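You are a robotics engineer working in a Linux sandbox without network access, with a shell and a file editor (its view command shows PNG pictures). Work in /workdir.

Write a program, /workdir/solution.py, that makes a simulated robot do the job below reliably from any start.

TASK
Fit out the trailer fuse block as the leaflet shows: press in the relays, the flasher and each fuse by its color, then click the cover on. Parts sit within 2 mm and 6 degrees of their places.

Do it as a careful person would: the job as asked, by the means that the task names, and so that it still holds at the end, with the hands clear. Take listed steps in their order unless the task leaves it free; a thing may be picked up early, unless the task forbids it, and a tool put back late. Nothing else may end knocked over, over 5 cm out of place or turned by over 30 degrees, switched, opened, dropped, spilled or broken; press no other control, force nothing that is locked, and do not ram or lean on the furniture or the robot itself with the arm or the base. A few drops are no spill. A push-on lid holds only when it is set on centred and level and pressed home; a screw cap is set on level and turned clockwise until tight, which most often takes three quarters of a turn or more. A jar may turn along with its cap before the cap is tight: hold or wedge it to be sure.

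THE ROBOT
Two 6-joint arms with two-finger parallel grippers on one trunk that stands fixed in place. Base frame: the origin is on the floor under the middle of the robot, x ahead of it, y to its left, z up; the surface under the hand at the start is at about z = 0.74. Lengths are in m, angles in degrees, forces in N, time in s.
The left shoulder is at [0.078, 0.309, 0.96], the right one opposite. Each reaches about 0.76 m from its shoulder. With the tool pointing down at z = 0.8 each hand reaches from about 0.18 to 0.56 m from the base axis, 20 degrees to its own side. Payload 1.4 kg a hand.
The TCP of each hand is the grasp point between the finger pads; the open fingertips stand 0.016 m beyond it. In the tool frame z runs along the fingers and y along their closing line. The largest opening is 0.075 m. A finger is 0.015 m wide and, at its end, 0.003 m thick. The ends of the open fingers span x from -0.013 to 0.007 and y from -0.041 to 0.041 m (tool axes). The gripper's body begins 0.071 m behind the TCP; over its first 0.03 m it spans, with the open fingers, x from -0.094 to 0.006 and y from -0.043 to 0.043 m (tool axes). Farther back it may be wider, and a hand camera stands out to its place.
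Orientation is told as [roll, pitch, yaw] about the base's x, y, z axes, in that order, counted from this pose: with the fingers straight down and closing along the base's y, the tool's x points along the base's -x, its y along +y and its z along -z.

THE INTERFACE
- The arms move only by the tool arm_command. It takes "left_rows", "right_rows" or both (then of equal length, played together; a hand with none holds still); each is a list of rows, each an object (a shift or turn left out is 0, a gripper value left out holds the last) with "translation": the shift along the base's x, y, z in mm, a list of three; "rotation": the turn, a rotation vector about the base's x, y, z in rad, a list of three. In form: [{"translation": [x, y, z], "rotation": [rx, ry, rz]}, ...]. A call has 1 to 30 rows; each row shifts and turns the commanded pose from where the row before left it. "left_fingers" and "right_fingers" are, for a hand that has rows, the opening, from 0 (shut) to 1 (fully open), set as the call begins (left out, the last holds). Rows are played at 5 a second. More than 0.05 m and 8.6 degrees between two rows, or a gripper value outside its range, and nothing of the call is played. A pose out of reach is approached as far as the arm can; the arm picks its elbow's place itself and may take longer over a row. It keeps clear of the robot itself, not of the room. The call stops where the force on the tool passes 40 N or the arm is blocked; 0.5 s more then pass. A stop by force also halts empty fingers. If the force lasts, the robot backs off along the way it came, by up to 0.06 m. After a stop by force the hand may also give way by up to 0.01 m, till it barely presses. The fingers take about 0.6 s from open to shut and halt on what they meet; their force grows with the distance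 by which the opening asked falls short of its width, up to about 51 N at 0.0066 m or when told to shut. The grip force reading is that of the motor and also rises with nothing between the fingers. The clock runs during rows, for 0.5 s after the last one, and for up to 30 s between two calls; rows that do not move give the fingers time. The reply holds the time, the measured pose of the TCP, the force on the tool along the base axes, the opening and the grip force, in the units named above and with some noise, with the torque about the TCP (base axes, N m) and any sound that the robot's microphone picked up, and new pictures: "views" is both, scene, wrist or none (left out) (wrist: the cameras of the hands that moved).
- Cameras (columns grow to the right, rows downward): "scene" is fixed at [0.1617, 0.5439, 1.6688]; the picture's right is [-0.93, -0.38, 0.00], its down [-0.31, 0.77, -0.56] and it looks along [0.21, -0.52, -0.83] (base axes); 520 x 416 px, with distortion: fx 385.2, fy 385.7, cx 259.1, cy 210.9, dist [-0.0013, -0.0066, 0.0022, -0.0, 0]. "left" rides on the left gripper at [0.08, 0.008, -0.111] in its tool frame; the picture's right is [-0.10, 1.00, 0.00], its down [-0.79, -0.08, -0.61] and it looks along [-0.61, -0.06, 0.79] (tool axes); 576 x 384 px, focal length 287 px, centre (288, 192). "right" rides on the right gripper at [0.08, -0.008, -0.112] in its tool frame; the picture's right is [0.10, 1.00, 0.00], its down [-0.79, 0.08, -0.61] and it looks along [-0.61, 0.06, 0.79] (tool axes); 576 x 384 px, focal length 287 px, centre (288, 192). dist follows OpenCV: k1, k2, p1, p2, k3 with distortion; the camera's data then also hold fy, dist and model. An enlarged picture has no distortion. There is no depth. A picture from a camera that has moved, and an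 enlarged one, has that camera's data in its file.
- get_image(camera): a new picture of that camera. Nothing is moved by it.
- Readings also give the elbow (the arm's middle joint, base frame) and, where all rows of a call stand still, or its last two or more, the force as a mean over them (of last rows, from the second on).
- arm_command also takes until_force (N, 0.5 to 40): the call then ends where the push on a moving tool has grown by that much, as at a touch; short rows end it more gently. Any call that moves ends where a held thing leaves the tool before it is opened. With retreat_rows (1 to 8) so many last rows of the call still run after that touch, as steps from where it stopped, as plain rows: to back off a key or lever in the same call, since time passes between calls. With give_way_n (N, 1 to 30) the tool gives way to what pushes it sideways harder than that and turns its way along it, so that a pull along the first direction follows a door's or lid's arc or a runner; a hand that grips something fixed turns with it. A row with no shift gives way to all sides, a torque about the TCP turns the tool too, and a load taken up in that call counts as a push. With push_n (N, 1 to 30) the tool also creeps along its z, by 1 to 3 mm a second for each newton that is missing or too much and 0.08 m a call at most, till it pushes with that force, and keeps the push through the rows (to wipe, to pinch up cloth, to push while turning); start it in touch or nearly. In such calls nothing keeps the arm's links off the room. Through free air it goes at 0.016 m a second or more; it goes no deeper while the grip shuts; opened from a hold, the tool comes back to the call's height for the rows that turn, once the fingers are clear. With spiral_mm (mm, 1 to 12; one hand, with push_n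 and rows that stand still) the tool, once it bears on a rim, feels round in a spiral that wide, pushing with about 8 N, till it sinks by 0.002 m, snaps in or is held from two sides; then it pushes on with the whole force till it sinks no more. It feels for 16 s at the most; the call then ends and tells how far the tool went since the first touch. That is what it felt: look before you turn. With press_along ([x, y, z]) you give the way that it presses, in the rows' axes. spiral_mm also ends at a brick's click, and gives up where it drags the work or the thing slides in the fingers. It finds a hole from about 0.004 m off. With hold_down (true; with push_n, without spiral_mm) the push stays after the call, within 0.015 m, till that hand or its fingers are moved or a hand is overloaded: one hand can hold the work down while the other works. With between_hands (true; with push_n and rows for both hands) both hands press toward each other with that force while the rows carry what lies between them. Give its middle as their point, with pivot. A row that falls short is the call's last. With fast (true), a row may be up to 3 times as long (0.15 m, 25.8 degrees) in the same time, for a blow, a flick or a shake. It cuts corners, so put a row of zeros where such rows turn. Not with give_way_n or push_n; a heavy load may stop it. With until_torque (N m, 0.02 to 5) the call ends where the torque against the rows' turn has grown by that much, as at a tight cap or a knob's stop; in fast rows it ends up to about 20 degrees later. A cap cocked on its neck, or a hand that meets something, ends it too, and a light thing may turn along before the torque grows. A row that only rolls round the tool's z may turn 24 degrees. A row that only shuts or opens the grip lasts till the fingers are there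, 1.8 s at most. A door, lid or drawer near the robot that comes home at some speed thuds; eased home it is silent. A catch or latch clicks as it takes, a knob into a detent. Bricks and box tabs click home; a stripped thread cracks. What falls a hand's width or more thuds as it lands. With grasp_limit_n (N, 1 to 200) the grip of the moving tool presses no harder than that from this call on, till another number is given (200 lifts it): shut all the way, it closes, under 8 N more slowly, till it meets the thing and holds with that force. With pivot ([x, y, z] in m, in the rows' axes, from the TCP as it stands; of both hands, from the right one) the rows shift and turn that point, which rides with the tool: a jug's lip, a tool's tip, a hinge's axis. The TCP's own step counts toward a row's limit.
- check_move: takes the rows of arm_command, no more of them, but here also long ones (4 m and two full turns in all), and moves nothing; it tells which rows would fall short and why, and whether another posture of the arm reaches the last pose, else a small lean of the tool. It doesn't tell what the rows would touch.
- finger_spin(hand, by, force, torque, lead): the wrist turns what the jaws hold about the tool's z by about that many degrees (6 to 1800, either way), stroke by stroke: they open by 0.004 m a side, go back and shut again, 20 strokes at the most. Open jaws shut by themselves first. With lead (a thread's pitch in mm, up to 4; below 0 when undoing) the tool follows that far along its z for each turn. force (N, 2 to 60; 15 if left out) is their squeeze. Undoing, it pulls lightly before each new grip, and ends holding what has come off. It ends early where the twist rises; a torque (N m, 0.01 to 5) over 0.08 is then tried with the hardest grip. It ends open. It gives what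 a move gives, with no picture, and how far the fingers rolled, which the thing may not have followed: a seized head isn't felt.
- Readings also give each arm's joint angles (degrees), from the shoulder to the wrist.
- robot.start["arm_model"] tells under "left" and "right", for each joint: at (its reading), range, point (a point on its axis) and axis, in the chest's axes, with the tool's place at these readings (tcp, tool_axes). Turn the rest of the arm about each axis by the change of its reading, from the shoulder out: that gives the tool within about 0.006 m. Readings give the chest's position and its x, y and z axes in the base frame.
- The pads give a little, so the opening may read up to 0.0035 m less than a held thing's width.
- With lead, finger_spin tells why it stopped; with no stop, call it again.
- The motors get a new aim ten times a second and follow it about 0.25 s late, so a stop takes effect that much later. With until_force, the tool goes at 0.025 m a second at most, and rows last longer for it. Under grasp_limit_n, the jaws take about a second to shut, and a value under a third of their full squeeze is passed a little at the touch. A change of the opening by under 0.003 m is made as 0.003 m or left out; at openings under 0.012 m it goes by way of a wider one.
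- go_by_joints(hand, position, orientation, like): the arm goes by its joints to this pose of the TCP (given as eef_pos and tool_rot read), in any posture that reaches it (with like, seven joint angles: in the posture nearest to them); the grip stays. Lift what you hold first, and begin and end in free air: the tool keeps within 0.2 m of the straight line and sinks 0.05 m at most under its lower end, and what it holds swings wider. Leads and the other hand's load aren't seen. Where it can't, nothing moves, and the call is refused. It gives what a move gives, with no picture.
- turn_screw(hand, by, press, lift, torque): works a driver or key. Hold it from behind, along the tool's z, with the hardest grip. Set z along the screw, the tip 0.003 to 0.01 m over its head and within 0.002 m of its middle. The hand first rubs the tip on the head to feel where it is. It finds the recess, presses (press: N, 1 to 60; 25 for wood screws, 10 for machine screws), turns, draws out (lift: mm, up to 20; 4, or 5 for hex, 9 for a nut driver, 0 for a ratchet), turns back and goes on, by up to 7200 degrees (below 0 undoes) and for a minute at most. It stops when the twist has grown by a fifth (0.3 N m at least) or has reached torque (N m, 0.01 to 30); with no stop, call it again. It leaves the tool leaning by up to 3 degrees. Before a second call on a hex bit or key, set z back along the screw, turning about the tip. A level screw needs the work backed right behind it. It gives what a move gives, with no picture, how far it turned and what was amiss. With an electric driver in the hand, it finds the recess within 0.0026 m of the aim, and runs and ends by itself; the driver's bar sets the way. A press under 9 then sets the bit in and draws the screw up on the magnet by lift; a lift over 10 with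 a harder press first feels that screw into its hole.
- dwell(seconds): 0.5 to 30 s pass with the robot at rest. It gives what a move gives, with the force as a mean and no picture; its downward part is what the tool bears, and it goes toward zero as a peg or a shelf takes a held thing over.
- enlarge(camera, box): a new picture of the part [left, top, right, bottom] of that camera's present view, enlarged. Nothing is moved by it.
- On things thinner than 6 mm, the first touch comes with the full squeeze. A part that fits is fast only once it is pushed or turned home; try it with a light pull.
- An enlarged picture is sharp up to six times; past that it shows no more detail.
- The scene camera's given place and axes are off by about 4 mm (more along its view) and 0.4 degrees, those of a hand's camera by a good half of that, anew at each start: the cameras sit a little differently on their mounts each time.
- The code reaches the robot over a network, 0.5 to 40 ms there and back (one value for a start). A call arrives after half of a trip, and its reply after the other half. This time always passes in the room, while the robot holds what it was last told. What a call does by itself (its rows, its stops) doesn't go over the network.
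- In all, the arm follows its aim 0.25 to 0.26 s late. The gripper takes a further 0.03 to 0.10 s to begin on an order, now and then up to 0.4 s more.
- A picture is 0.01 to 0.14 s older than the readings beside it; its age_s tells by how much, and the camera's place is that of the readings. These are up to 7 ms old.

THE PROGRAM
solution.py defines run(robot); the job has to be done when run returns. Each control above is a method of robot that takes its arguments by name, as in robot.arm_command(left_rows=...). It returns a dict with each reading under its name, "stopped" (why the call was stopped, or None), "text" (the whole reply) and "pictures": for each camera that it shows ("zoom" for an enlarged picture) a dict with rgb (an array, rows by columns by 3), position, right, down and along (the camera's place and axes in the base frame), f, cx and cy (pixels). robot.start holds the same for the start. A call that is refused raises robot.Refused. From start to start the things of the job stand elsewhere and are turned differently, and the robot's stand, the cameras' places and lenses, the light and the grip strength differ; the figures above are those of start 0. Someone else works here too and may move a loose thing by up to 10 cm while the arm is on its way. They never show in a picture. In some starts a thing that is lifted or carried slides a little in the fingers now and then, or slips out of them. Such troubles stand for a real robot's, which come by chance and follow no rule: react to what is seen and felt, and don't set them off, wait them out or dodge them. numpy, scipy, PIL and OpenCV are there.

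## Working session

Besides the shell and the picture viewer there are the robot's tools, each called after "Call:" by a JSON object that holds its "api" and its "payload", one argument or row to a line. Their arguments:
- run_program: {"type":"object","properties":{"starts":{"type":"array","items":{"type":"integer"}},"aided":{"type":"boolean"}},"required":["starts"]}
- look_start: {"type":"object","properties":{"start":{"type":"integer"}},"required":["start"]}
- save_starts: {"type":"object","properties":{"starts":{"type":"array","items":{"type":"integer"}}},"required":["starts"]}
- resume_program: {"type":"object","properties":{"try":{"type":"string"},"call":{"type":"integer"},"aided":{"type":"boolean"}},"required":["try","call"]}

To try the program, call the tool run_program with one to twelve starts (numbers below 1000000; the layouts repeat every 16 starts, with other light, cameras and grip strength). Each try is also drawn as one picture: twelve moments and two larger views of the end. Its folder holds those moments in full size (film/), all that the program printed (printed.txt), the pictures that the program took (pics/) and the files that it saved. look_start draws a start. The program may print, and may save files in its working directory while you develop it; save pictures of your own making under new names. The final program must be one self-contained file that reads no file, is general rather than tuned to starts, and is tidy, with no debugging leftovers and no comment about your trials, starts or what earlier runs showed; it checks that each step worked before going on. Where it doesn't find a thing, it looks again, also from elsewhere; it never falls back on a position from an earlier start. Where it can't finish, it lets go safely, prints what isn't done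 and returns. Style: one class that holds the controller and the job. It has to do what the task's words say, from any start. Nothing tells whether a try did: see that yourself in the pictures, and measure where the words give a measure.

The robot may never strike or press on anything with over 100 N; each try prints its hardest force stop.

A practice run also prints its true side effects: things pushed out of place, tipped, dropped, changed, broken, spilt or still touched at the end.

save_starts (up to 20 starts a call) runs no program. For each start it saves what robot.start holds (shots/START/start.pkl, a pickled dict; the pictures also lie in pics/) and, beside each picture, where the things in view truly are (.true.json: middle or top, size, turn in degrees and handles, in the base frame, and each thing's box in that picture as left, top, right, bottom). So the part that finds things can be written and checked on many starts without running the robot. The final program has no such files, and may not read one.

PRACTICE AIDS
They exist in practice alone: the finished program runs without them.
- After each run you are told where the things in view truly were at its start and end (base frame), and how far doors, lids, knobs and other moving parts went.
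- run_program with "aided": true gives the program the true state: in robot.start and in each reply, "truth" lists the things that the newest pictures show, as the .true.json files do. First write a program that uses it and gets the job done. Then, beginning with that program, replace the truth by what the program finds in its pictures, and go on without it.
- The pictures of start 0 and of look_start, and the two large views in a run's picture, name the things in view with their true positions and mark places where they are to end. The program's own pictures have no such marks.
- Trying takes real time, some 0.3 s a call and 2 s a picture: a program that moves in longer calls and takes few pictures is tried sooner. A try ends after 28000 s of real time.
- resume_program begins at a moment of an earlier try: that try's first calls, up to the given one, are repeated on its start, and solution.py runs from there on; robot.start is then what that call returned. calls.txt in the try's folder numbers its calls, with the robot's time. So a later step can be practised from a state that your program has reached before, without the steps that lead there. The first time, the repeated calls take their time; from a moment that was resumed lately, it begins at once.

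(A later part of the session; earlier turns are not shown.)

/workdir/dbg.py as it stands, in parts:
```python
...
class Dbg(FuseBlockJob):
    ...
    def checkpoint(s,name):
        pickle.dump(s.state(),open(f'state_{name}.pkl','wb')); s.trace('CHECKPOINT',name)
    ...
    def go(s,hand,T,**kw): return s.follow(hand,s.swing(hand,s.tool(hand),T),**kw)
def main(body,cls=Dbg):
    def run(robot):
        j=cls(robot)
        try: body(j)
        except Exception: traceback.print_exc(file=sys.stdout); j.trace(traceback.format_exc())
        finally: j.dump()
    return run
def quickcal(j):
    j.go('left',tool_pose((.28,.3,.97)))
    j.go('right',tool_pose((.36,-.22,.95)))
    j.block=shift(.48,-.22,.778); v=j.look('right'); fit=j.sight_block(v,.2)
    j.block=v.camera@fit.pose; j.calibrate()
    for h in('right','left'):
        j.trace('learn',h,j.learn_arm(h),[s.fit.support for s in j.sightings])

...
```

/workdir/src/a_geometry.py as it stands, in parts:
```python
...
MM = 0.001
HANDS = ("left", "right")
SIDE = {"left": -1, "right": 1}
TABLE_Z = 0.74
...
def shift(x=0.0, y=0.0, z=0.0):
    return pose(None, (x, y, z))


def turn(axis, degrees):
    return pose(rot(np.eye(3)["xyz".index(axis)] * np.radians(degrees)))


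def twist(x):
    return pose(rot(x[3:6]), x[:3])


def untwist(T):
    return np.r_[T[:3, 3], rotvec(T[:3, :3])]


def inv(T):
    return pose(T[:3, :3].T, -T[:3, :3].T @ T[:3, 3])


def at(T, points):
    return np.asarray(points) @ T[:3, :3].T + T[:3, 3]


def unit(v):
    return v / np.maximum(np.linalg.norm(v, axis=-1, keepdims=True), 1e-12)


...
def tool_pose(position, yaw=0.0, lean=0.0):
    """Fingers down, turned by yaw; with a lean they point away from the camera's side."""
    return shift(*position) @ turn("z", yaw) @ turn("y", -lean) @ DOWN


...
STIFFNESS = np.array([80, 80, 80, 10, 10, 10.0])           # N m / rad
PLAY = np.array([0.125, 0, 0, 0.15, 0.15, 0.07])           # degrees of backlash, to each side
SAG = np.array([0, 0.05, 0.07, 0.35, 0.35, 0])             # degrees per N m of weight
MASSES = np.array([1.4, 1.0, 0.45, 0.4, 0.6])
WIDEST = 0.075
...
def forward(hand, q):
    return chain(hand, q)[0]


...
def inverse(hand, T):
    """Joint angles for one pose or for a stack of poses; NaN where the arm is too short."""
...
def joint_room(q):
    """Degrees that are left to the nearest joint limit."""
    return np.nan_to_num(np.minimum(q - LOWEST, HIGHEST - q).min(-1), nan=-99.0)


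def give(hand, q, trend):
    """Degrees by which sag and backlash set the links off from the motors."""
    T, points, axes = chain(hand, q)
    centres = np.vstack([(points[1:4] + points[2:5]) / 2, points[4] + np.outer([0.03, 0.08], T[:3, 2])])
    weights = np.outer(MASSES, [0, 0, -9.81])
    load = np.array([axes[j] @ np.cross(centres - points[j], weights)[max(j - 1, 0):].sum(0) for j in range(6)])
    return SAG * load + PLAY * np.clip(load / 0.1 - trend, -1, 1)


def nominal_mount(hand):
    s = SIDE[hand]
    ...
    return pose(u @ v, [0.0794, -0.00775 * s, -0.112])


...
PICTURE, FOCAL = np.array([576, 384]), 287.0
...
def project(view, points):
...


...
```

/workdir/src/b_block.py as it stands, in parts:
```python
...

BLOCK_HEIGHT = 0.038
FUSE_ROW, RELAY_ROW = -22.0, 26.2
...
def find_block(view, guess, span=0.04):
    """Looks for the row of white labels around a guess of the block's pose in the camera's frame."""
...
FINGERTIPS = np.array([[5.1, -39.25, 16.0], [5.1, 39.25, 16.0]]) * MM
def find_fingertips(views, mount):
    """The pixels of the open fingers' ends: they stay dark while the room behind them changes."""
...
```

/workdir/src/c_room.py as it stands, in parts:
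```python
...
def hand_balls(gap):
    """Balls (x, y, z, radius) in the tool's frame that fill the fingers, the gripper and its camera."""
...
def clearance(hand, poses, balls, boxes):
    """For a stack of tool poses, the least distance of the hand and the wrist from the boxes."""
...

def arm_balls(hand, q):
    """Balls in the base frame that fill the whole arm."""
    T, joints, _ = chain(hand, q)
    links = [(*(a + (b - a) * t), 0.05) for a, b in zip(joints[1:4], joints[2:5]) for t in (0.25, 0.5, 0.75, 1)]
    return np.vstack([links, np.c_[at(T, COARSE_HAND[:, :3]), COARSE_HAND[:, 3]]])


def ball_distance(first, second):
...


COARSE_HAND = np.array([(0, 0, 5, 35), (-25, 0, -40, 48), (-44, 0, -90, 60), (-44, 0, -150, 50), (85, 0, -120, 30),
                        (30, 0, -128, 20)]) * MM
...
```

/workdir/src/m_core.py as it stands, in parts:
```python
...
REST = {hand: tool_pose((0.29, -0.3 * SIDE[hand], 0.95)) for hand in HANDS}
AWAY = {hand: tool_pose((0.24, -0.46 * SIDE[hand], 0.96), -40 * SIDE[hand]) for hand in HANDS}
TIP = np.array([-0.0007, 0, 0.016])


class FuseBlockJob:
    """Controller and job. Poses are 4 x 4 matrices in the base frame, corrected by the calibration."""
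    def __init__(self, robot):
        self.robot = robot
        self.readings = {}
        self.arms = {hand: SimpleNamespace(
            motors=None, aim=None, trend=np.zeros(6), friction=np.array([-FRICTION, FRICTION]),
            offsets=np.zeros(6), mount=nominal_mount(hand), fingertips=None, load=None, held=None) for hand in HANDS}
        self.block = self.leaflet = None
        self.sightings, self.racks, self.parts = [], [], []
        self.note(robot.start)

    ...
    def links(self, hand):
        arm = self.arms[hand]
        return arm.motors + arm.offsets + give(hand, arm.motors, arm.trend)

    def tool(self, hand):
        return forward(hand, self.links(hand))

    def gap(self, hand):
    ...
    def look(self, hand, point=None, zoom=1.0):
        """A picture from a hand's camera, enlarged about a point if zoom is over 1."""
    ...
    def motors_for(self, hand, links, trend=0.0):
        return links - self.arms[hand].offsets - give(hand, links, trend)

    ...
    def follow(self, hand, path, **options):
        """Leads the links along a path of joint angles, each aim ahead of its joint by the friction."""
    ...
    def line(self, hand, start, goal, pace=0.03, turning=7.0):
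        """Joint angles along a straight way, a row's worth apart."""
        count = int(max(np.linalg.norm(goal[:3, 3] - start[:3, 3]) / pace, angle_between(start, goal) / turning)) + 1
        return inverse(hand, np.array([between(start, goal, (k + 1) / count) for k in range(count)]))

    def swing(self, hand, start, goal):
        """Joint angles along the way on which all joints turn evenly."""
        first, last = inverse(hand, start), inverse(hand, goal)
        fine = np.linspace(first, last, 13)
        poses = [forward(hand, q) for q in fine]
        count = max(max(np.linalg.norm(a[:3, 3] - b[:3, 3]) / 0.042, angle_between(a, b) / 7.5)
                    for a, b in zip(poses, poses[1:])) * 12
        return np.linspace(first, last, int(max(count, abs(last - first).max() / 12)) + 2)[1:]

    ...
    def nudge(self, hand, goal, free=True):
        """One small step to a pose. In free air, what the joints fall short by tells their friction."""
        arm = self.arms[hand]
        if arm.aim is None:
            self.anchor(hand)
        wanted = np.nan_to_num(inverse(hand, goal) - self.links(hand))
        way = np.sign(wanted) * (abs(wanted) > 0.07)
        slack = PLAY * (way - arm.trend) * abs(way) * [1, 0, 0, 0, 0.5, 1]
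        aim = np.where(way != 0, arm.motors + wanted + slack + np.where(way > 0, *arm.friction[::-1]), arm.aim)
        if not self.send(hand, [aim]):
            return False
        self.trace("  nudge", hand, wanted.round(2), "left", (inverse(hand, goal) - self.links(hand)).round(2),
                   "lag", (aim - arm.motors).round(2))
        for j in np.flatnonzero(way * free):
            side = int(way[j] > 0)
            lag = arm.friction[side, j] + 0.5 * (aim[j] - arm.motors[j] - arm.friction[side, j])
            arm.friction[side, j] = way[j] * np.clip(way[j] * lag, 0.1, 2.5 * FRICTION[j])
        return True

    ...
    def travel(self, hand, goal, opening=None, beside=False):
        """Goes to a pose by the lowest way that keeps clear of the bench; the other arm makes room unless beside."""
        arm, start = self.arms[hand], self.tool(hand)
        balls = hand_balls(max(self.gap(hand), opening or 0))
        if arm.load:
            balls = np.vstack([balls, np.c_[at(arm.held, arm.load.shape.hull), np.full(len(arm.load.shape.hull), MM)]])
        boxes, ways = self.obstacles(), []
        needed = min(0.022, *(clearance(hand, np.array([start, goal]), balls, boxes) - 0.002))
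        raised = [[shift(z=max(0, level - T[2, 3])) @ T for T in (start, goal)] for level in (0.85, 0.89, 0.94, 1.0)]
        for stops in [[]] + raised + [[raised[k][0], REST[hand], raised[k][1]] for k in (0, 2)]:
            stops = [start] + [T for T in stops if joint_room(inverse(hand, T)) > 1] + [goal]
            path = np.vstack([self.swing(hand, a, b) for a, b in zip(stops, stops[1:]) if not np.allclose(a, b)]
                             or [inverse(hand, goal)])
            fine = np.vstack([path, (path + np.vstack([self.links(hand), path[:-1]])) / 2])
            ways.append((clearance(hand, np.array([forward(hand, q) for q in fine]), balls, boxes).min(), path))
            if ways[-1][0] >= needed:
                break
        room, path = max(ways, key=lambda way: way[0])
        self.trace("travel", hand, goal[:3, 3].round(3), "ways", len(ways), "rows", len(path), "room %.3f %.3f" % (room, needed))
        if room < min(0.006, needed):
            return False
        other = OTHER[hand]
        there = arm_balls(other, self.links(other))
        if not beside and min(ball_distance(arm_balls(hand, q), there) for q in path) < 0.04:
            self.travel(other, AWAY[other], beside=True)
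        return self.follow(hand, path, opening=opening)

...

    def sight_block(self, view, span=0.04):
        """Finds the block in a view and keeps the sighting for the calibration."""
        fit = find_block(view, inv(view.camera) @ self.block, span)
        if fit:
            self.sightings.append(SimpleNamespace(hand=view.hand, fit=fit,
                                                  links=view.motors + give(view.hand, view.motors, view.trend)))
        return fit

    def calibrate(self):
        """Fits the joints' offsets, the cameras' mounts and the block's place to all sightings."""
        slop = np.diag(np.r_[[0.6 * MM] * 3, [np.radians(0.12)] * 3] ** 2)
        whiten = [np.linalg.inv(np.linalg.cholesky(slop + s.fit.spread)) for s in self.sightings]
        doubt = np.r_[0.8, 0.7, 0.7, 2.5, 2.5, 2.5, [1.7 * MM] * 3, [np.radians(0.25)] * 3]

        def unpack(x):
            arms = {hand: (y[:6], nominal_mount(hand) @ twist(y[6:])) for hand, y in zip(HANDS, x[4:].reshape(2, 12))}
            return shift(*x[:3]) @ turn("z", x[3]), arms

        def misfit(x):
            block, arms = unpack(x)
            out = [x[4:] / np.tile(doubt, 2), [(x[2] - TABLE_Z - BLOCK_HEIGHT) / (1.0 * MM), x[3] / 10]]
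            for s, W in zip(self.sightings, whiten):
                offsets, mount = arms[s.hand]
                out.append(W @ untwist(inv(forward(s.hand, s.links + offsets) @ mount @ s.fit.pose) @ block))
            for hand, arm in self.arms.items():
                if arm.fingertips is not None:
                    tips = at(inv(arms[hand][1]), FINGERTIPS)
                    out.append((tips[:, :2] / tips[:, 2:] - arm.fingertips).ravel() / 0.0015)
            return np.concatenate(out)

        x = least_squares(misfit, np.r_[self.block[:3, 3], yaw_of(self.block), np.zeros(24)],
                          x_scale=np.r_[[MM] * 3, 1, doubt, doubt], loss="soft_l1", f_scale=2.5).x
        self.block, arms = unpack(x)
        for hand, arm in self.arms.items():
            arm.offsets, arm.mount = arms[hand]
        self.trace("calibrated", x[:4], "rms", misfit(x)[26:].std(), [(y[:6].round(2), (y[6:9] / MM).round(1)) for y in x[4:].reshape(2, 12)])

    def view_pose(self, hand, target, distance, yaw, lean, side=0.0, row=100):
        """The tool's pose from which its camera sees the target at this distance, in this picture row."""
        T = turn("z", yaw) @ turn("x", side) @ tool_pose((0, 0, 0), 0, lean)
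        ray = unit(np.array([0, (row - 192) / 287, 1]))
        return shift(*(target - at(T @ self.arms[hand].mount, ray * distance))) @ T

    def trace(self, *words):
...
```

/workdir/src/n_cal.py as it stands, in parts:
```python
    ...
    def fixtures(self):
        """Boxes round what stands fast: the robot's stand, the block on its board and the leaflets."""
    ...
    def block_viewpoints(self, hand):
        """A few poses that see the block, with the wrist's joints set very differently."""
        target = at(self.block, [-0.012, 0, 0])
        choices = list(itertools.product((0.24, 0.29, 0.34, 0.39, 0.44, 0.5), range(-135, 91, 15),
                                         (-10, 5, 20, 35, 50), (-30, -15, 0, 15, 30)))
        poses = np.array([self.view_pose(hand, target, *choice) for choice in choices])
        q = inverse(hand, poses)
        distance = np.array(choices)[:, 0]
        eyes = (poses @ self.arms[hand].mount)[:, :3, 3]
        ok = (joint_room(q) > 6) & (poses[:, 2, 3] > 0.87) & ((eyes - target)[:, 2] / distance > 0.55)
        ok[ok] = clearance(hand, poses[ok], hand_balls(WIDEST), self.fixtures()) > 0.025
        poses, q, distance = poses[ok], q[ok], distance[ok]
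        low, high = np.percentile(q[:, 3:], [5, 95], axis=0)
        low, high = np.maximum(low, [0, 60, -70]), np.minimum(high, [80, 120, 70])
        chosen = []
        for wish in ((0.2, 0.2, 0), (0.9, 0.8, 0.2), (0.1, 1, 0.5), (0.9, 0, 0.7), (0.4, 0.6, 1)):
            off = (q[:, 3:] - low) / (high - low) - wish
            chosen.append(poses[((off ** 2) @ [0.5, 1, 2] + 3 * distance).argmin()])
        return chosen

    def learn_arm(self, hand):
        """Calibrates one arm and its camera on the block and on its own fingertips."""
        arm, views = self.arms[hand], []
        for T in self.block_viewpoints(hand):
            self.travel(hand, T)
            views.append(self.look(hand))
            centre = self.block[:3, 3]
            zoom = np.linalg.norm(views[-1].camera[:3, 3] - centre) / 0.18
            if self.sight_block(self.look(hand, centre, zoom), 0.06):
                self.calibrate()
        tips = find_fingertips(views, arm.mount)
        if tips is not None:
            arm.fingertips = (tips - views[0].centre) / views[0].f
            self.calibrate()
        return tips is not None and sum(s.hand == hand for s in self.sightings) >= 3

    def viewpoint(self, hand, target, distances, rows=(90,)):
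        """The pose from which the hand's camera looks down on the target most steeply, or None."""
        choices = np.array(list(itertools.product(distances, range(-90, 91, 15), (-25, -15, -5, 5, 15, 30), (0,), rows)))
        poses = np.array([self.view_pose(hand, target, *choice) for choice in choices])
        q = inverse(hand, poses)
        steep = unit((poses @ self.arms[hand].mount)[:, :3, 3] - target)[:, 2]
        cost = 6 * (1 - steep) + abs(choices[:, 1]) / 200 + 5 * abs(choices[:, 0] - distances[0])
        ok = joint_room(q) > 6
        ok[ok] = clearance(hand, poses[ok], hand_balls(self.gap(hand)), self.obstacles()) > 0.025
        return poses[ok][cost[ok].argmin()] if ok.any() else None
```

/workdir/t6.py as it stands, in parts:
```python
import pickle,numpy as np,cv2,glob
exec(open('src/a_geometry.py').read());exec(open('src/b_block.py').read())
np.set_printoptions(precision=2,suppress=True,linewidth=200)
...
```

```bash
cd /workdir
python3 - <<'E'
p='src/a_geometry.py'; s=open(p).read()
s=s.replace('''PLAY = np.array([0.125, 0, 0, 0.15, 0.15, 0.07])           # degrees of backlash, to each side
''','''PLAY = np.array([0.12, 0, 0, 0.2, 0.2, 0.2])               # usual degrees of backlash, to each side
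''')
s=s.replace('''def give(hand, q, trend):
    """Degrees by which sag and backlash set the links off from the motors."""''','''def give(hand, q, trend):
    """The degrees by which the links sag, and where in its backlash (-1 to 1) each of them rests."""''')
s=s.replace("return SAG * load + PLAY * np.clip(load / 0.1 - trend, -1, 1)","return SAG * load, np.clip(load / 0.1 - trend, -1, 1)")
open(p,'w').write(s)

p='src/b_block.py'; s=open(p).read()
s=s.replace("BLOCK_HEIGHT = 0.038","BLOCK_HEIGHT = 0.037")
open(p,'w').write(s)

p='src/c_room.py'; s=open(p).read()
s=s.replace('''def arm_balls(hand, q):
    """Balls in the base frame that fill the whole arm."""''','''def arm_balls(hand, q, base):
    """Balls in the base frame that fill the whole arm."""''')
s=s.replace("return np.vstack([links, np.c_[at(T, COARSE_HAND[:, :3]), COARSE_HAND[:, 3]]])","return np.vstack([links, np.c_[at(T, COARSE_HAND[:, :3]), COARSE_HAND[:, 3]]]) + np.r_[base, 0]")
open(p,'w').write(s)

p='src/m_core.py'; s=open(p).read()
s=s.replace("offsets=np.zeros(6), mount=nominal_mount(hand), fingertips=None, load=None, held=None) for hand in HANDS}",
"offsets=np.zeros(6), base=np.zeros(3), mount=nominal_mount(hand), fingertips=None, load=None, held=None)\n            for hand in HANDS}\n        self.play = PLAY")
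s=s.replace('''        return arm.motors + arm.offsets + give(hand, arm.motors, arm.trend)

    def tool(self, hand):
        return forward(hand, self.links(hand))
''','''        sag, side = give(hand, arm.motors, arm.trend)
        return arm.motors + arm.offsets + sag + self.play * side

    def pose_at(self, hand, links):
        return shift(*self.arms[hand].base) @ forward(hand, links)

    def solve(self, hand, poses):
        return inverse(hand, shift(*-self.arms[hand].base) @ poses)

    def tool(self, hand):
        return self.pose_at(hand, self.links(hand))
''')
s=s.replace("        return links - self.arms[hand].offsets - give(hand, links, trend)","        sag, side = give(hand, links, trend)\n        return links - self.arms[hand].offsets - sag - self.play * side")
s=s.replace("return inverse(hand, np.array([between","return self.solve(hand, np.array([between")
s=s.replace("first, last = inverse(hand, start), inverse(hand, goal)","first, last = self.solve(hand, start), self.solve(hand, goal)")
s=s.replace("np.nan_to_num(inverse(hand, goal) - self.links(hand))","np.nan_to_num(self.solve(hand, goal) - self.links(hand))")
s=s.replace("slack = PLAY *","slack = self.play *")
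s=s.replace("(inverse(hand, goal) - self.links(hand)).round(2)","(self.solve(hand, goal) - self.links(hand)).round(2)")
s=s.replace("if joint_room(inverse(hand, T)) > 1]","if joint_room(self.solve(hand, T)) > 1]")
s=s.replace("or [inverse(hand, goal)])","or [self.solve(hand, goal)])")
s=s.replace("np.array([forward(hand, q) for q in fine]), balls, boxes)","np.array([self.pose_at(hand, q) for q in fine]), balls, boxes)")
s=s.replace("there = arm_balls(other, self.links(other))","there = arm_balls(other, self.links(other), self.arms[other].base)")
s=s.replace("ball_distance(arm_balls(hand, q), there)","ball_distance(arm_balls(hand, q, arm.base), there)")
a=s.index("    def sight_block"); b=s.index("    def view_pose")
s=s[:a]+'''    def sight_block(self, view, span=0.04):
        """Finds the block in a view and keeps the sighting for the calibration."""
        fit = find_block(view, inv(view.camera) @ self.block, span)
        if fit:
            sag, side = give(view.hand, view.motors, view.trend)
            self.sightings.append(SimpleNamespace(hand=view.hand, fit=fit, links=view.motors + sag, side=side))
            self.calibrate()
        return fit

    def calibrate(self):
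        """Fits the block's place, the backlash, the arms' errors and the cameras' mounts to all sightings."""
        slop = np.diag(np.r_[[0.7 * MM] * 3, [np.radians(0.15)] * 3] ** 2)
        whiten = [np.linalg.inv(np.linalg.cholesky(slop + s.fit.spread)) for s in self.sightings]
        per_arm = np.r_[0.4, 0.5, 0.5, 4, 4, 4, np.array([3, 4, 3, 1.7, 1.7, 3.5]) * MM, [np.radians(0.25)] * 3]
        doubt = np.r_[0.2, 0.2, 0.5 * MM, 5, 1, [0.4] * 6, per_arm, per_arm]
        usual = np.r_[self.block[:2, 3], TABLE_Z + BLOCK_HEIGHT, np.zeros(len(doubt) - 3)]

        def unpack(x):
            arms = {}
            for hand, y in zip(HANDS, x[11:].reshape(2, -1)):
                drift = (forward(hand, USUAL_POSTURE + y[:6]) - forward(hand, USUAL_POSTURE))[:3, 3]
                arms[hand] = y[:6], y[6:9] - drift, nominal_mount(hand) @ twist(y[9:])
            return shift(*x[:3]) @ turn("z", x[3]), PLAY * np.exp(x[4] + x[5:11]), arms

        def misfit(x):
            block, play, arms = unpack(x)
            out = [(x - usual) / doubt]
            for s, W in zip(self.sightings, whiten):
                offsets, base, mount = arms[s.hand]
                camera = shift(*base) @ forward(s.hand, s.links + offsets + play * s.side) @ mount
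                miss = W @ untwist(inv(camera @ s.fit.pose) @ block)
                out.append(miss / (1 + (miss / 3) ** 2) ** 0.25)
            for hand, arm in self.arms.items():
                if arm.fingertips is not None:
                    tips = at(inv(arms[hand][2]), FINGERTIPS)
                    out.append((tips[:, :2] / tips[:, 2:] - arm.fingertips).ravel() / 0.001)
            return np.concatenate(out)

        x = least_squares(misfit, usual, x_scale=np.minimum(doubt, np.r_[0.01, 0.01, doubt[2:]]), max_nfev=12).x
        self.block, self.play, arms = unpack(x)
        for hand, arm in self.arms.items():
            arm.offsets, arm.base, arm.mount = arms[hand]
        self.trace("calibrated", x[:4], "rms %.2f" % misfit(x)[len(x):].std(), self.play.round(2), *[(y[:6].round(1), (y[6:12] / MM).round(1)) for y in x[11:].reshape(2, -1)])

'''+s[b:]
s=s.replace("TIP = np.array([-0.0007, 0, 0.016])","TIP = np.array([-0.0007, 0, 0.016])\nUSUAL_POSTURE = np.array([25, 35, 95, 50, 90, 25.0])")
open(p,'w').write(s)

p='src/n_cal.py'; s=open(p).read()
s=s.replace("q = inverse(hand, poses)","q = self.solve(hand, poses)")
s=s.replace("for wish in ((0.2, 0.2, 0), (0.9, 0.8, 0.2), (0.1, 1, 0.5), (0.9, 0, 0.7), (0.4, 0.6, 1)):","for wish in ((0.4, 0.6, 1), (0.9, 0, 0.7), (0.1, 1, 0.5), (0.9, 0.8, 0.2), (0.2, 0.2, 0), (0.5, 0.5, 0.6)):")
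a=s.index("    def learn_arm"); b=s.index("    def viewpoint")
s=s[:a]+'''    def learn_arm(self, hand):
        """Calibrates one arm and its camera on the block and on its own fingertips."""
        arm, views = self.arms[hand], []
        for k in range(12):
            count = sum(s.hand == hand for s in self.sightings)
            if k >= 6 and count >= 5 and arm.fingertips is not None:
                break
            self.travel(hand, self.block_viewpoints(hand)[k % 6], WIDEST)
            views.append(self.look(hand))
            centre = self.block[:3, 3]
            zoom = np.linalg.norm(views[-1].camera[:3, 3] - centre) / (0.18 if count else 0.28)
            self.sight_block(self.look(hand, centre, zoom), 0.05 if count else 0.09)
            tips = find_fingertips(views, arm.mount) if k >= 4 else None
            if tips is not None:
                arm.fingertips = (tips - views[0].centre) / views[0].f
        self.calibrate()
        return arm.fingertips is not None and sum(s.hand == hand for s in self.sightings) >= 3

    def find_the_block(self):
        """Looks over the bench with the right hand's camera until it shows the block."""
        for x, y in itertools.product((0.36, 0.28, 0.44), (-0.22, -0.05, -0.4)):
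            self.follow("right", self.swing("right", self.tool("right"), tool_pose((x, y, 0.97))), opening=WIDEST)
            view = self.look("right")
            self.block = shift(x + 0.12, y, TABLE_Z + BLOCK_HEIGHT)
            fit = find_block(view, inv(view.camera) @ self.block, 0.2)
            if fit:
                self.block = shift(*(view.camera @ fit.pose)[:2, 3], TABLE_Z + BLOCK_HEIGHT)
                return True
        return False

    def survey_poses(self):
        """The bench's cells, and for both hands the poses high over it, with the cells that each of them shows."""
        grid = np.mgrid[-0.26:0.1:0.02, -0.46:0.47:0.02, -BLOCK_HEIGHT:0:1].reshape(3, -1).T
        cells = at(self.block, grid)
        cells, options = cells[cells[:, 0] > 0.17], []
        poses = np.array([tool_pose((x, y, z), yaw, lean) for x, y, z, yaw, lean in itertools.product(
            np.arange(0.25, 0.56, 0.05), np.arange(-0.6, 0.41, 0.1), (0.93, 0.99), (-50, -25, 0, 25, 50), (-25, -10, 5))])
        for hand, arm in self.arms.items():
            ok = (joint_room(self.solve(hand, poses)) > 6) & (poses[:, 1, 3] * SIDE[hand] < 0.15)
            ok[ok] = clearance(hand, poses[ok], hand_balls(WIDEST), self.fixtures()) > 0.03
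            for T in poses[ok]:
                view = SimpleNamespace(camera=T @ arm.mount, f=FOCAL, centre=PICTURE / 2)
                u, v = project(view, cells).T
                steep = unit(view.camera[:3, 3] - cells)[:, 2]
                shown = (abs(u - 288) < 255) & (v > 25) & (v < np.where(abs(u - 288) > 190, 250, 150))
                options.append((hand, T, shown * np.clip((steep - 0.65) / 0.2, 0, 1)))
        return cells, options

'''+s[b:]
open(p,'w').write(s)

p='dbg.py'; s=open(p).read()
a=s.index("def quickcal"); b=s.index("def scr")
s=s[:a]+'''def quickcal(j):
    j.go('left',REST['left']); j.find_the_block()
    for h in('right','left'):
        j.trace('learn',h,j.learn_arm(h),[s.fit.support for s in j.sightings])

'''+s[b:]
open(p,'w').write(s)
E
./build.sh; cat > solution.py <<'E'
import sys; sys.path.insert(0,'/workdir')
from dbg import *
import json,glob
def body(j):
    quickcal(j); j.checkpoint('cal')
    s=int(os.getcwd().split('start')[-1])%16; th={}
    for g in glob.glob(f'/workdir/shots/{s}/pics/*true*'):
        for t in json.load(open(g))['things']:
            if 'leaf' not in t['name']: th[tuple(t['centre'])]=t
    cells,options=j.survey_poses(); cov=np.array([o[2] for o in options]); seen=np.zeros(len(cells)); done={}
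    for k in range(12):
        gain=np.maximum(cov-seen,0).sum(1)
        far=np.array([np.linalg.norm(T[:3,3]-j.tool(h)[:3,3]) for h,T,_ in options])
        i=(gain/(1+2*far)).argmax(); j.trace('gain',gain[i],len(cells))
        if gain[i]<10: break
        h,T,c=options[i]; j.travel(h,T); v=j.look(h); seen=np.maximum(seen,c)
        for P,t in th.items():
            P=np.array(P); w=c[np.linalg.norm(cells-P,axis=1).argmin()]
            if w>done.get(tuple(P),0)+.45:
                done[tuple(P)]=w; d=np.linalg.norm(v.camera[:3,3]-P)
                j.look(h,P,1.4 if 'cover' in t['name'] else min(6,d/.075)).about=t
    print(len(done),k,np.round(j.block[:3,3],3),j.play.round(2))
run=main(body)
E
python3 - <<'E'
import sys,time; sys.path.insert(0,'/workdir')
from dbg import *
class R: start=pickle.load(open('/workdir/shots/2/start.pkl','rb'))
j=FuseBlockJob(R()); j.block=shift(.548,-.082,.777)
t=time.time(); cells,options=j.survey_poses(); print(len(cells),len(options),time.time()-t)
t=time.time(); j.block_viewpoints('left'); print(time.time()-t)
cov=np.array([o[2] for o in options]); seen=np.zeros(len(cells))
for k in range(12):
    gain=np.maximum(cov-seen,0).sum(1); i=gain.argmax(); print(gain[i].round(),options[i][0],options[i][1][:3,3]); seen=np.maximum(seen,cov[i])
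E
```

```text
846 751 0.2880110740661621
0.3032236099243164
206.0 right [ 0.35 -0.2   0.99]
165.0 left [0.4  0.2  0.99]
113.0 right [ 0.4  -0.4   0.99]
104.0 left [0.4  0.1  0.93]
73.0 right [ 0.3  -0.2   0.93]
52.0 left [0.5  0.3  0.93]
45.0 right [ 0.5  -0.2   0.93]
29.0 right [ 0.5  -0.4   0.93]
12.0 right [ 0.35 -0.4   0.93]
10.0 left [0.35 0.2  0.93]
7.0 right [ 0.5  -0.3   0.93]
6.0 left [0.5  0.3  0.93]
```

Call:
{"api": "run_program", "payload": {
  "starts": [32,33,34,35,36,37,38,39,41,44,46,47],
  "aided": true
}}

```text
start 32: the program ran to its end; ended at 95 s after 77 calls; force stops 0; side effects: none; picture: runs/017_start32/film.png
truly, at the start (base frame, m): maxi fuse middle [0.415, -0.009, 0.763], turned -90.0 degrees; maxi fuse middle [0.48, 0.136, 0.744], turned -150.0 degrees; maxi fuse middle [0.337, -0.203, 0.744], turned 54.0 degrees; maxi fuse middle [0.366, -0.085, 0.744], turned -177.0 degrees; maxi fuse middle [0.356, 0.002, 0.744], turned -105.0 degrees; maxi fuse middle [0.415, -0.047, 0.763], turned -90.0 degrees; cube relay middle [0.573, 0.213, 0.754], turned -8.0 degrees; cube relay middle [0.535, 0.035, 0.765], turned -90.0 degrees; flasher can middle [0.621, -0.041, 0.755], turned -15.0 degrees; fuse cover middle [0.516, -0.555, 0.776], turned 70.0 degrees
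truly, at the end (base frame, m): maxi fuse middle [0.415, -0.009, 0.763], turned -90.0 degrees; maxi fuse middle [0.48, 0.136, 0.744], turned -150.0 degrees; maxi fuse middle [0.337, -0.203, 0.744], turned 54.0 degrees; maxi fuse middle [0.366, -0.085, 0.744], turned -177.0 degrees; maxi fuse middle [0.356, 0.002, 0.744], turned -105.0 degrees; maxi fuse middle [0.415, -0.047, 0.763], turned -90.0 degrees; cube relay middle [0.573, 0.213, 0.754], turned -8.0 degrees; cube relay middle [0.535, 0.035, 0.765], turned -90.0 degrees; flasher can middle [0.621, -0.041, 0.755], turned -15.0 degrees; fuse cover middle [0.516, -0.555, 0.776], turned 70.0 degrees; motor leaflet middle [0.766, -0.45, 0.873], turned 90.0 degrees; fuse leaflet middle [0.786, -0.007, 0.873], turned -92.0 degrees
10 11 [ 0.545 -0.23   0.777] [0.28 0.   0.   0.91 0.5  1.34]
real 297 s

start 33: the program ran to its end; ended at 85 s after 72 calls; force stops 0; side effects: none; picture: runs/017_start33/film.png
truly, at the start (base frame, m): maxi fuse middle [0.302, 0.05, 0.744], turned -1.0 degrees; maxi fuse middle [0.301, 0.257, 0.744], turned 139.0 degrees; maxi fuse middle [0.365, 0.015, 0.763], turned -90.0 degrees; maxi fuse middle [0.285, 0.099, 0.744], turned -92.0 degrees; maxi fuse middle [0.316, 0.175, 0.744], turned -117.0 degrees; maxi fuse middle [0.311, -0.094, 0.744], turned -51.0 degrees; cube relay middle [0.529, 0.234, 0.754], turned 81.0 degrees; cube relay middle [0.415, 0.151, 0.754], turned 93.0 degrees; flasher can middle [0.389, -0.244, 0.755], turned -121.0 degrees; fuse cover middle [0.438, -0.386, 0.776], turned 10.0 degrees; fuse leaflet middle [0.703, 0.113, 0.873], turned -99.0 degrees
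truly, at the end (base frame, m): maxi fuse middle [0.302, 0.05, 0.744], turned -1.0 degrees; maxi fuse middle [0.301, 0.257, 0.744], turned 139.0 degrees; maxi fuse middle [0.365, 0.015, 0.763], turned -90.0 degrees; maxi fuse middle [0.285, 0.099, 0.744], turned -92.0 degrees; maxi fuse middle [0.316, 0.175, 0.744], turned -117.0 degrees; maxi fuse middle [0.311, -0.094, 0.744], turned -51.0 degrees; cube relay middle [0.529, 0.234, 0.754], turned 81.0 degrees; cube relay middle [0.415, 0.151, 0.754], turned 93.0 degrees; flasher can middle [0.389, -0.244, 0.755], turned -121.0 degrees; fuse cover middle [0.438, -0.386, 0.776], turned 10.0 degrees; motor leaflet middle [0.716, -0.35, 0.873], turned 90.0 degrees; fuse leaflet middle [0.703, 0.113, 0.873], turned -99.0 degrees
10 10 [ 0.495 -0.131  0.777] [0.1  0.   0.   0.04 0.05 0.04]
real 273 s

start 34: the program ran to its end; ended at 95 s after 74 calls; force stops 0; side effects: none; picture: runs/017_start34/film.png
truly, at the start (base frame, m): maxi fuse middle [0.355, 0.156, 0.744], turned -69.0 degrees; maxi fuse middle [0.543, 0.328, 0.744], turned 21.0 degrees; maxi fuse middle [0.462, -0.057, 0.744], turned -60.0 degrees; maxi fuse middle [0.469, 0.188, 0.744], turned 67.0 degrees; maxi fuse middle [0.435, 0.325, 0.744], turned -9.0 degrees; maxi fuse middle [0.44, 0.015, 0.744], turned 151.0 degrees; cube relay middle [0.486, 0.245, 0.754], turned 149.0 degrees; cube relay middle [0.535, 0.185, 0.765], turned -90.0 degrees; flasher can middle [0.353, 0.084, 0.755], turned -111.0 degrees; fuse cover middle [0.478, -0.345, 0.776], turned -45.0 degrees
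truly, at the end (base frame, m): maxi fuse middle [0.355, 0.156, 0.744], turned -69.0 degrees; maxi fuse middle [0.543, 0.328, 0.744], turned 21.0 degrees; maxi fuse middle [0.462, -0.057, 0.744], turned -60.0 degrees; maxi fuse middle [0.469, 0.188, 0.744], turned 67.0 degrees; maxi fuse middle [0.435, 0.325, 0.744], turned -9.0 degrees; maxi fuse middle [0.44, 0.015, 0.744], turned 151.0 degrees; cube relay middle [0.486, 0.245, 0.754], turned 149.0 degrees; cube relay middle [0.535, 0.185, 0.765], turned -90.0 degrees; flasher can middle [0.353, 0.084, 0.755], turned -111.0 degrees; fuse cover middle [0.478, -0.345, 0.776], turned -45.0 degrees; motor leaflet middle [0.766, -0.3, 0.873], turned 90.0 degrees; fuse leaflet middle [0.788, 0.167, 0.873], turned -83.0 degrees
10 11 [ 0.546 -0.076  0.777] [0.04 0.   0.   0.08 0.1  0.08]
real 312 s

start 35: the program ran to its end; ended at 82 s after 72 calls; force stops 0; side effects: none; picture: runs/017_start35/film.png
truly, at the start (base frame, m): maxi fuse middle [0.382, -0.115, 0.744], turned -8.0 degrees; maxi fuse middle [0.257, 0.098, 0.744], turned 33.0 degrees; maxi fuse middle [0.254, -0.113, 0.744], turned -154.0 degrees; maxi fuse middle [0.315, -0.021, 0.763], turned -90.0 degrees; maxi fuse middle [0.235, -0.041, 0.744], turned -65.0 degrees; maxi fuse middle [0.289, -0.264, 0.744], turned -60.0 degrees; cube relay middle [0.37, 0.074, 0.754], turned -163.0 degrees; cube relay middle [0.383, 0.012, 0.754], turned 22.0 degrees; flasher can middle [0.479, -0.034, 0.755], turned -22.0 degrees; fuse cover middle [0.364, -0.535, 0.776], turned 104.0 degrees; fuse leaflet middle [0.665, -0.033, 0.873], turned -96.0 degrees
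truly, at the end (base frame, m): maxi fuse middle [0.382, -0.115, 0.744], turned -8.0 degrees; maxi fuse middle [0.257, 0.098, 0.744], turned 33.0 degrees; maxi fuse middle [0.254, -0.113, 0.744], turned -154.0 degrees; maxi fuse middle [0.315, -0.021, 0.763], turned -90.0 degrees; maxi fuse middle [0.235, -0.041, 0.744], turned -65.0 degrees; maxi fuse middle [0.289, -0.264, 0.744], turned -60.0 degrees; cube relay middle [0.37, 0.074, 0.754], turned -163.0 degrees; cube relay middle [0.383, 0.012, 0.754], turned 22.0 degrees; flasher can middle [0.479, -0.034, 0.755], turned -22.0 degrees; fuse cover middle [0.364, -0.535, 0.776], turned 104.0 degrees; fuse leaflet middle [0.665, -0.033, 0.873], turned -96.0 degrees
10 10 [ 0.446 -0.279  0.777] [0.14 0.   0.   0.05 0.05 0.04]
real 257 s

start 36: the program ran to its end; ended at 81 s after 70 calls; force stops 0; side effects: none; picture: runs/017_start36/film.png
truly, at the start (base frame, m): maxi fuse middle [0.373, 0.107, 0.744], turned -95.0 degrees; maxi fuse middle [0.238, 0.266, 0.744], turned -180.0 degrees; maxi fuse middle [0.255, 0.054, 0.744], turned -159.0 degrees; maxi fuse middle [0.26, 0.118, 0.744], turned -106.0 degrees; maxi fuse middle [0.373, 0.22, 0.744], turned 110.0 degrees; maxi fuse middle [0.314, -0.063, 0.744], turned -28.0 degrees; cube relay middle [0.547, 0.243, 0.754], turned 91.0 degrees; cube relay middle [0.513, 0.177, 0.754], turned -100.0 degrees; flasher can middle [0.507, 0.09, 0.755], turned 75.0 degrees; fuse cover middle [0.392, -0.409, 0.776], turned -113.0 degrees; fuse leaflet middle [0.681, 0.178, 0.873], turned -89.0 degrees
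truly, at the end (base frame, m): maxi fuse middle [0.373, 0.107, 0.744], turned -95.0 degrees; maxi fuse middle [0.238, 0.266, 0.744], turned -180.0 degrees; maxi fuse middle [0.255, 0.054, 0.744], turned -159.0 degrees; maxi fuse middle [0.26, 0.118, 0.744], turned -106.0 degrees; maxi fuse middle [0.373, 0.22, 0.744], turned 110.0 degrees; maxi fuse middle [0.314, -0.063, 0.744], turned -28.0 degrees; cube relay middle [0.547, 0.243, 0.754], turned 91.0 degrees; cube relay middle [0.513, 0.177, 0.754], turned -100.0 degrees; flasher can middle [0.507, 0.09, 0.755], turned 75.0 degrees; fuse cover middle [0.392, -0.409, 0.776], turned -113.0 degrees; fuse leaflet middle [0.681, 0.178, 0.873], turned -89.0 degrees; motor leaflet middle [0.666, -0.3, 0.873], turned 90.0 degrees
10 9 [ 0.446 -0.078  0.777] [0.11 0.   0.   0.14 0.08 0.08]
real 295 s

start 37: the program ran to its end; ended at 83 s after 72 calls; force stops 0; side effects: none; picture: runs/017_start37/film.png
truly, at the start (base frame, m): maxi fuse middle [0.289, 0.106, 0.744], turned 0.0 degrees; maxi fuse middle [0.365, 0.227, 0.744], turned -142.0 degrees; maxi fuse middle [0.384, -0.112, 0.744], turned 73.0 degrees; maxi fuse middle [0.428, 0.125, 0.744], turned -14.0 degrees; maxi fuse middle [0.305, 0.205, 0.744], turned -102.0 degrees; maxi fuse middle [0.383, 0.005, 0.763], turned -85.0 degrees; cube relay middle [0.469, 0.228, 0.754], turned -165.0 degrees; cube relay middle [0.584, 0.11, 0.754], turned -156.0 degrees; flasher can middle [0.533, 0.024, 0.755], turned -105.0 degrees; fuse cover middle [0.422, -0.45, 0.776], turned -18.0 degrees
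truly, at the end (base frame, m): maxi fuse middle [0.289, 0.106, 0.744], turned 0.0 degrees; maxi fuse middle [0.365, 0.227, 0.744], turned -142.0 degrees; maxi fuse middle [0.384, -0.112, 0.744], turned 73.0 degrees; maxi fuse middle [0.428, 0.125, 0.744], turned -14.0 degrees; maxi fuse middle [0.305, 0.205, 0.744], turned -102.0 degrees; maxi fuse middle [0.383, 0.005, 0.763], turned -85.0 degrees; cube relay middle [0.469, 0.228, 0.754], turned -165.0 degrees; cube relay middle [0.584, 0.11, 0.754], turned -156.0 degrees; flasher can middle [0.533, 0.024, 0.755], turned -105.0 degrees; fuse cover middle [0.422, -0.45, 0.776], turned -18.0 degrees; motor leaflet middle [0.716, -0.4, 0.873], turned 90.0 degrees; fuse leaflet middle [0.76, 0.043, 0.873], turned -90.0 degrees
10 10 [ 0.497 -0.176  0.777] [0.12 0.   0.   0.14 0.13 0.13]
real 284 s

start 38: the program ran to its end; ended at 95 s after 73 calls; force stops 0; side effects: none; picture: runs/017_start38/film.png
truly, at the start (base frame, m): maxi fuse middle [0.256, 0.015, 0.744], turned 32.0 degrees; maxi fuse middle [0.395, 0.22, 0.744], turned -98.0 degrees; maxi fuse middle [0.346, -0.189, 0.744], turned 37.0 degrees; maxi fuse middle [0.247, -0.064, 0.744], turned 19.0 degrees; maxi fuse middle [0.357, 0.106, 0.744], turned 170.0 degrees; maxi fuse middle [0.356, -0.106, 0.744], turned -32.0 degrees; cube relay middle [0.5, 0.148, 0.754], turned 126.0 degrees; cube relay middle [0.435, 0.085, 0.765], turned -90.0 degrees; flasher can middle [0.495, 0.039, 0.755], turned 156.0 degrees; fuse cover middle [0.372, -0.413, 0.776], turned -2.0 degrees; fuse leaflet middle [0.651, 0.074, 0.873], turned -88.0 degrees
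truly, at the end (base frame, m): maxi fuse middle [0.256, 0.015, 0.744], turned 32.0 degrees; maxi fuse middle [0.395, 0.22, 0.744], turned -98.0 degrees; maxi fuse middle [0.346, -0.189, 0.744], turned 37.0 degrees; maxi fuse middle [0.247, -0.064, 0.744], turned 19.0 degrees; maxi fuse middle [0.357, 0.106, 0.744], turned 170.0 degrees; maxi fuse middle [0.356, -0.106, 0.744], turned -32.0 degrees; cube relay middle [0.5, 0.148, 0.754], turned 126.0 degrees; flasher can middle [0.495, 0.039, 0.755], turned 156.0 degrees; fuse cover middle [0.372, -0.413, 0.776], turned -2.0 degrees; motor leaflet middle [0.666, -0.4, 0.873], turned 90.0 degrees; fuse leaflet middle [0.651, 0.074, 0.873], turned -88.0 degrees
10 10 [ 0.444 -0.179  0.777] [0.06 0.   0.   0.11 0.09 0.08]
real 318 s

start 39: the program ran to its end; ended at 86 s after 75 calls; force stops 0; side effects: none; picture: runs/017_start39/film.png
truly, at the start (base frame, m): maxi fuse middle [0.266, 0.131, 0.744], turned 6.0 degrees; maxi fuse middle [0.381, 0.311, 0.744], turned -103.0 degrees; maxi fuse middle [0.295, -0.032, 0.744], turned -110.0 degrees; maxi fuse middle [0.3, 0.187, 0.744], turned -44.0 degrees; maxi fuse middle [0.412, 0.057, 0.744], turned -3.0 degrees; maxi fuse middle [0.285, 0.071, 0.744], turned -166.0 degrees; cube relay middle [0.528, 0.293, 0.754], turned -135.0 degrees; cube relay middle [0.441, 0.157, 0.754], turned 134.0 degrees; flasher can middle [0.446, 0.267, 0.755], turned 70.0 degrees; fuse cover middle [0.432, -0.452, 0.776], turned 136.0 degrees
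truly, at the end (base frame, m): maxi fuse middle [0.266, 0.131, 0.744], turned 6.0 degrees; maxi fuse middle [0.381, 0.311, 0.744], turned -103.0 degrees; maxi fuse middle [0.295, -0.032, 0.744], turned -110.0 degrees; maxi fuse middle [0.3, 0.187, 0.744], turned -44.0 degrees; maxi fuse middle [0.412, 0.057, 0.744], turned -3.0 degrees; maxi fuse middle [0.285, 0.071, 0.744], turned -166.0 degrees; cube relay middle [0.528, 0.293, 0.754], turned -135.0 degrees; cube relay middle [0.441, 0.157, 0.754], turned 134.0 degrees; flasher can middle [0.446, 0.267, 0.755], turned 70.0 degrees; fuse cover middle [0.432, -0.452, 0.776], turned 136.0 degrees
10 11 [ 0.495 -0.132  0.777] [0.14 0.   0.   0.31 0.3  0.41]
real 286 s

start 41: the program ran to its end; ended at 92 s after 75 calls; force stops 0; side effects: none; picture: runs/017_start41/film.png
truly, at the start (base frame, m): maxi fuse middle [0.527, -0.13, 0.744], turned 175.0 degrees; maxi fuse middle [0.536, 0.107, 0.744], turned 149.0 degrees; maxi fuse middle [0.465, -0.135, 0.763], turned -90.0 degrees; maxi fuse middle [0.384, -0.008, 0.744], turned 159.0 degrees; maxi fuse middle [0.525, 0.039, 0.744], turned 79.0 degrees; maxi fuse middle [0.403, -0.213, 0.744], turned -63.0 degrees; cube relay middle [0.585, 0.047, 0.765], turned -90.0 degrees; cube relay middle [0.585, -0.015, 0.765], turned -90.0 degrees; flasher can middle [0.422, -0.314, 0.755], turned -129.0 degrees; fuse cover middle [0.541, -0.548, 0.776], turned 42.0 degrees
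truly, at the end (base frame, m): maxi fuse middle [0.527, -0.13, 0.744], turned 175.0 degrees; maxi fuse middle [0.536, 0.107, 0.744], turned 149.0 degrees; maxi fuse middle [0.465, -0.135, 0.763], turned -90.0 degrees; maxi fuse middle [0.525, 0.039, 0.744], turned 79.0 degrees; maxi fuse middle [0.403, -0.213, 0.744], turned -63.0 degrees; cube relay middle [0.585, 0.047, 0.765], turned -90.0 degrees; cube relay middle [0.585, -0.015, 0.765], turned -90.0 degrees; flasher can middle [0.422, -0.314, 0.755], turned -129.0 degrees; fuse cover middle [0.541, -0.548, 0.776], turned 42.0 degrees; fuse leaflet middle [0.853, -0.058, 0.873], turned -94.0 degrees
10 11 [ 0.597 -0.276  0.777] [0.1  0.   0.   0.11 0.09 0.1 ]
real 321 s

start 44: the program ran to its end; ended at 87 s after 70 calls; force stops 0; side effects: none; picture: runs/017_start44/film.png
truly, at the start (base frame, m): maxi fuse middle [0.265, 0.091, 0.763], turned -90.0 degrees; maxi fuse middle [0.199, 0.248, 0.744], turned 85.0 degrees; maxi fuse middle [0.213, -0.059, 0.744], turned -142.0 degrees; maxi fuse middle [0.191, 0.175, 0.744], turned 125.0 degrees; maxi fuse middle [0.268, 0.32, 0.744], turned 34.0 degrees; maxi fuse middle [0.196, 0.059, 0.744], turned -35.0 degrees; cube relay middle [0.326, 0.291, 0.754], turned -120.0 degrees; cube relay middle [0.345, 0.187, 0.758], turned 138.0 degrees; flasher can middle [0.309, -0.008, 0.755], turned 86.0 degrees; fuse cover middle [0.437, -0.429, 0.776], turned -96.0 degrees; fuse leaflet middle [0.659, 0.11, 0.873], turned -93.0 degrees
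truly, at the end (base frame, m): maxi fuse middle [0.265, 0.091, 0.763], turned -90.0 degrees; maxi fuse middle [0.199, 0.248, 0.744], turned 85.0 degrees; maxi fuse middle [0.213, -0.059, 0.744], turned -142.0 degrees; maxi fuse middle [0.191, 0.175, 0.744], turned 125.0 degrees; maxi fuse middle [0.268, 0.32, 0.744], turned 34.0 degrees; maxi fuse middle [0.196, 0.059, 0.744], turned -35.0 degrees; cube relay middle [0.326, 0.291, 0.754], turned -120.0 degrees; cube relay middle [0.345, 0.187, 0.758], turned 138.0 degrees; flasher can middle [0.309, -0.008, 0.755], turned 86.0 degrees; fuse cover middle [0.437, -0.429, 0.776], turned -96.0 degrees; motor leaflet middle [0.616, -0.35, 0.873], turned 90.0 degrees; fuse leaflet middle [0.659, 0.11, 0.873], turned -93.0 degrees
10 9 [ 0.396 -0.128  0.777] [0.05 0.   0.   0.12 0.08 0.08]
real 286 s

start 46: the program ran to its end; ended at 84 s after 70 calls; force stops 0; side effects: none; picture: runs/017_start46/film.png
truly, at the start (base frame, m): maxi fuse middle [0.265, -0.009, 0.763], turned -90.0 degrees; maxi fuse middle [0.206, 0.176, 0.744], turned -109.0 degrees; maxi fuse middle [0.226, -0.164, 0.744], turned 97.0 degrees; maxi fuse middle [0.424, 0.169, 0.744], turned 18.0 degrees; maxi fuse middle [0.331, 0.065, 0.744], turned -126.0 degrees; maxi fuse middle [0.265, -0.047, 0.763], turned -90.0 degrees; cube relay middle [0.362, 0.212, 0.754], turned -179.0 degrees; cube relay middle [0.493, 0.043, 0.754], turned -48.0 degrees; flasher can middle [0.275, -0.318, 0.755], turned 141.0 degrees; fuse cover middle [0.31, -0.485, 0.776], turned 77.0 degrees; motor leaflet middle [0.616, -0.45, 0.873], turned 90.0 degrees; fuse leaflet middle [0.647, 0.0, 0.873], turned -92.0 degrees
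truly, at the end (base frame, m): maxi fuse middle [0.265, -0.009, 0.763], turned -90.0 degrees; maxi fuse middle [0.206, 0.176, 0.744], turned -109.0 degrees; maxi fuse middle [0.226, -0.164, 0.744], turned 97.0 degrees; maxi fuse middle [0.424, 0.169, 0.744], turned 18.0 degrees; maxi fuse middle [0.331, 0.065, 0.744], turned -126.0 degrees; maxi fuse middle [0.265, -0.047, 0.763], turned -90.0 degrees; cube relay middle [0.362, 0.212, 0.754], turned -179.0 degrees; cube relay middle [0.493, 0.043, 0.754], turned -48.0 degrees; flasher can middle [0.275, -0.318, 0.755], turned 141.0 degrees; fuse cover middle [0.31, -0.485, 0.776], turned 77.0 degrees; motor leaflet middle [0.616, -0.45, 0.873], turned 90.0 degrees; fuse leaflet middle [0.647, 0.0, 0.873], turned -92.0 degrees
10 8 [ 0.4   -0.231  0.777] [0.03 0.   0.   0.05 0.03 0.03]
real 255 s

start 47: the program ran to its end; ended at 95 s after 77 calls; force stops 0; side effects: none; picture: runs/017_start47/film.png
truly, at the start (base frame, m): maxi fuse middle [0.387, -0.044, 0.744], turned 60.0 degrees; maxi fuse middle [0.412, 0.079, 0.744], turned -82.0 degrees; maxi fuse middle [0.406, -0.218, 0.744], turned -45.0 degrees; maxi fuse middle [0.516, -0.024, 0.744], turned 94.0 degrees; maxi fuse middle [0.506, 0.133, 0.744], turned 178.0 degrees; maxi fuse middle [0.512, -0.133, 0.744], turned 62.0 degrees; cube relay middle [0.555, 0.157, 0.754], turned 95.0 degrees; cube relay middle [0.585, 0.035, 0.765], turned -90.0 degrees; flasher can middle [0.475, -0.208, 0.755], turned -124.0 degrees; fuse cover middle [0.544, -0.516, 0.776], turned 154.0 degrees
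truly, at the end (base frame, m): maxi fuse middle [0.387, -0.044, 0.744], turned 60.0 degrees; maxi fuse middle [0.412, 0.079, 0.744], turned -82.0 degrees; maxi fuse middle [0.406, -0.218, 0.744], turned -45.0 degrees; maxi fuse middle [0.516, -0.024, 0.744], turned 94.0 degrees; maxi fuse middle [0.506, 0.133, 0.744], turned 178.0 degrees; maxi fuse middle [0.512, -0.133, 0.744], turned 62.0 degrees; cube relay middle [0.555, 0.157, 0.754], turned 95.0 degrees; cube relay middle [0.585, 0.035, 0.765], turned -90.0 degrees; flasher can middle [0.475, -0.208, 0.755], turned -124.0 degrees; fuse cover middle [0.544, -0.516, 0.776], turned 154.0 degrees; scrap tray middle [0.57, -0.97, 0.754], turned -90.0 degrees
10 11 [ 0.599 -0.232  0.777] [0.15 0.   0.   0.36 0.36 0.62]
real 311 s
```

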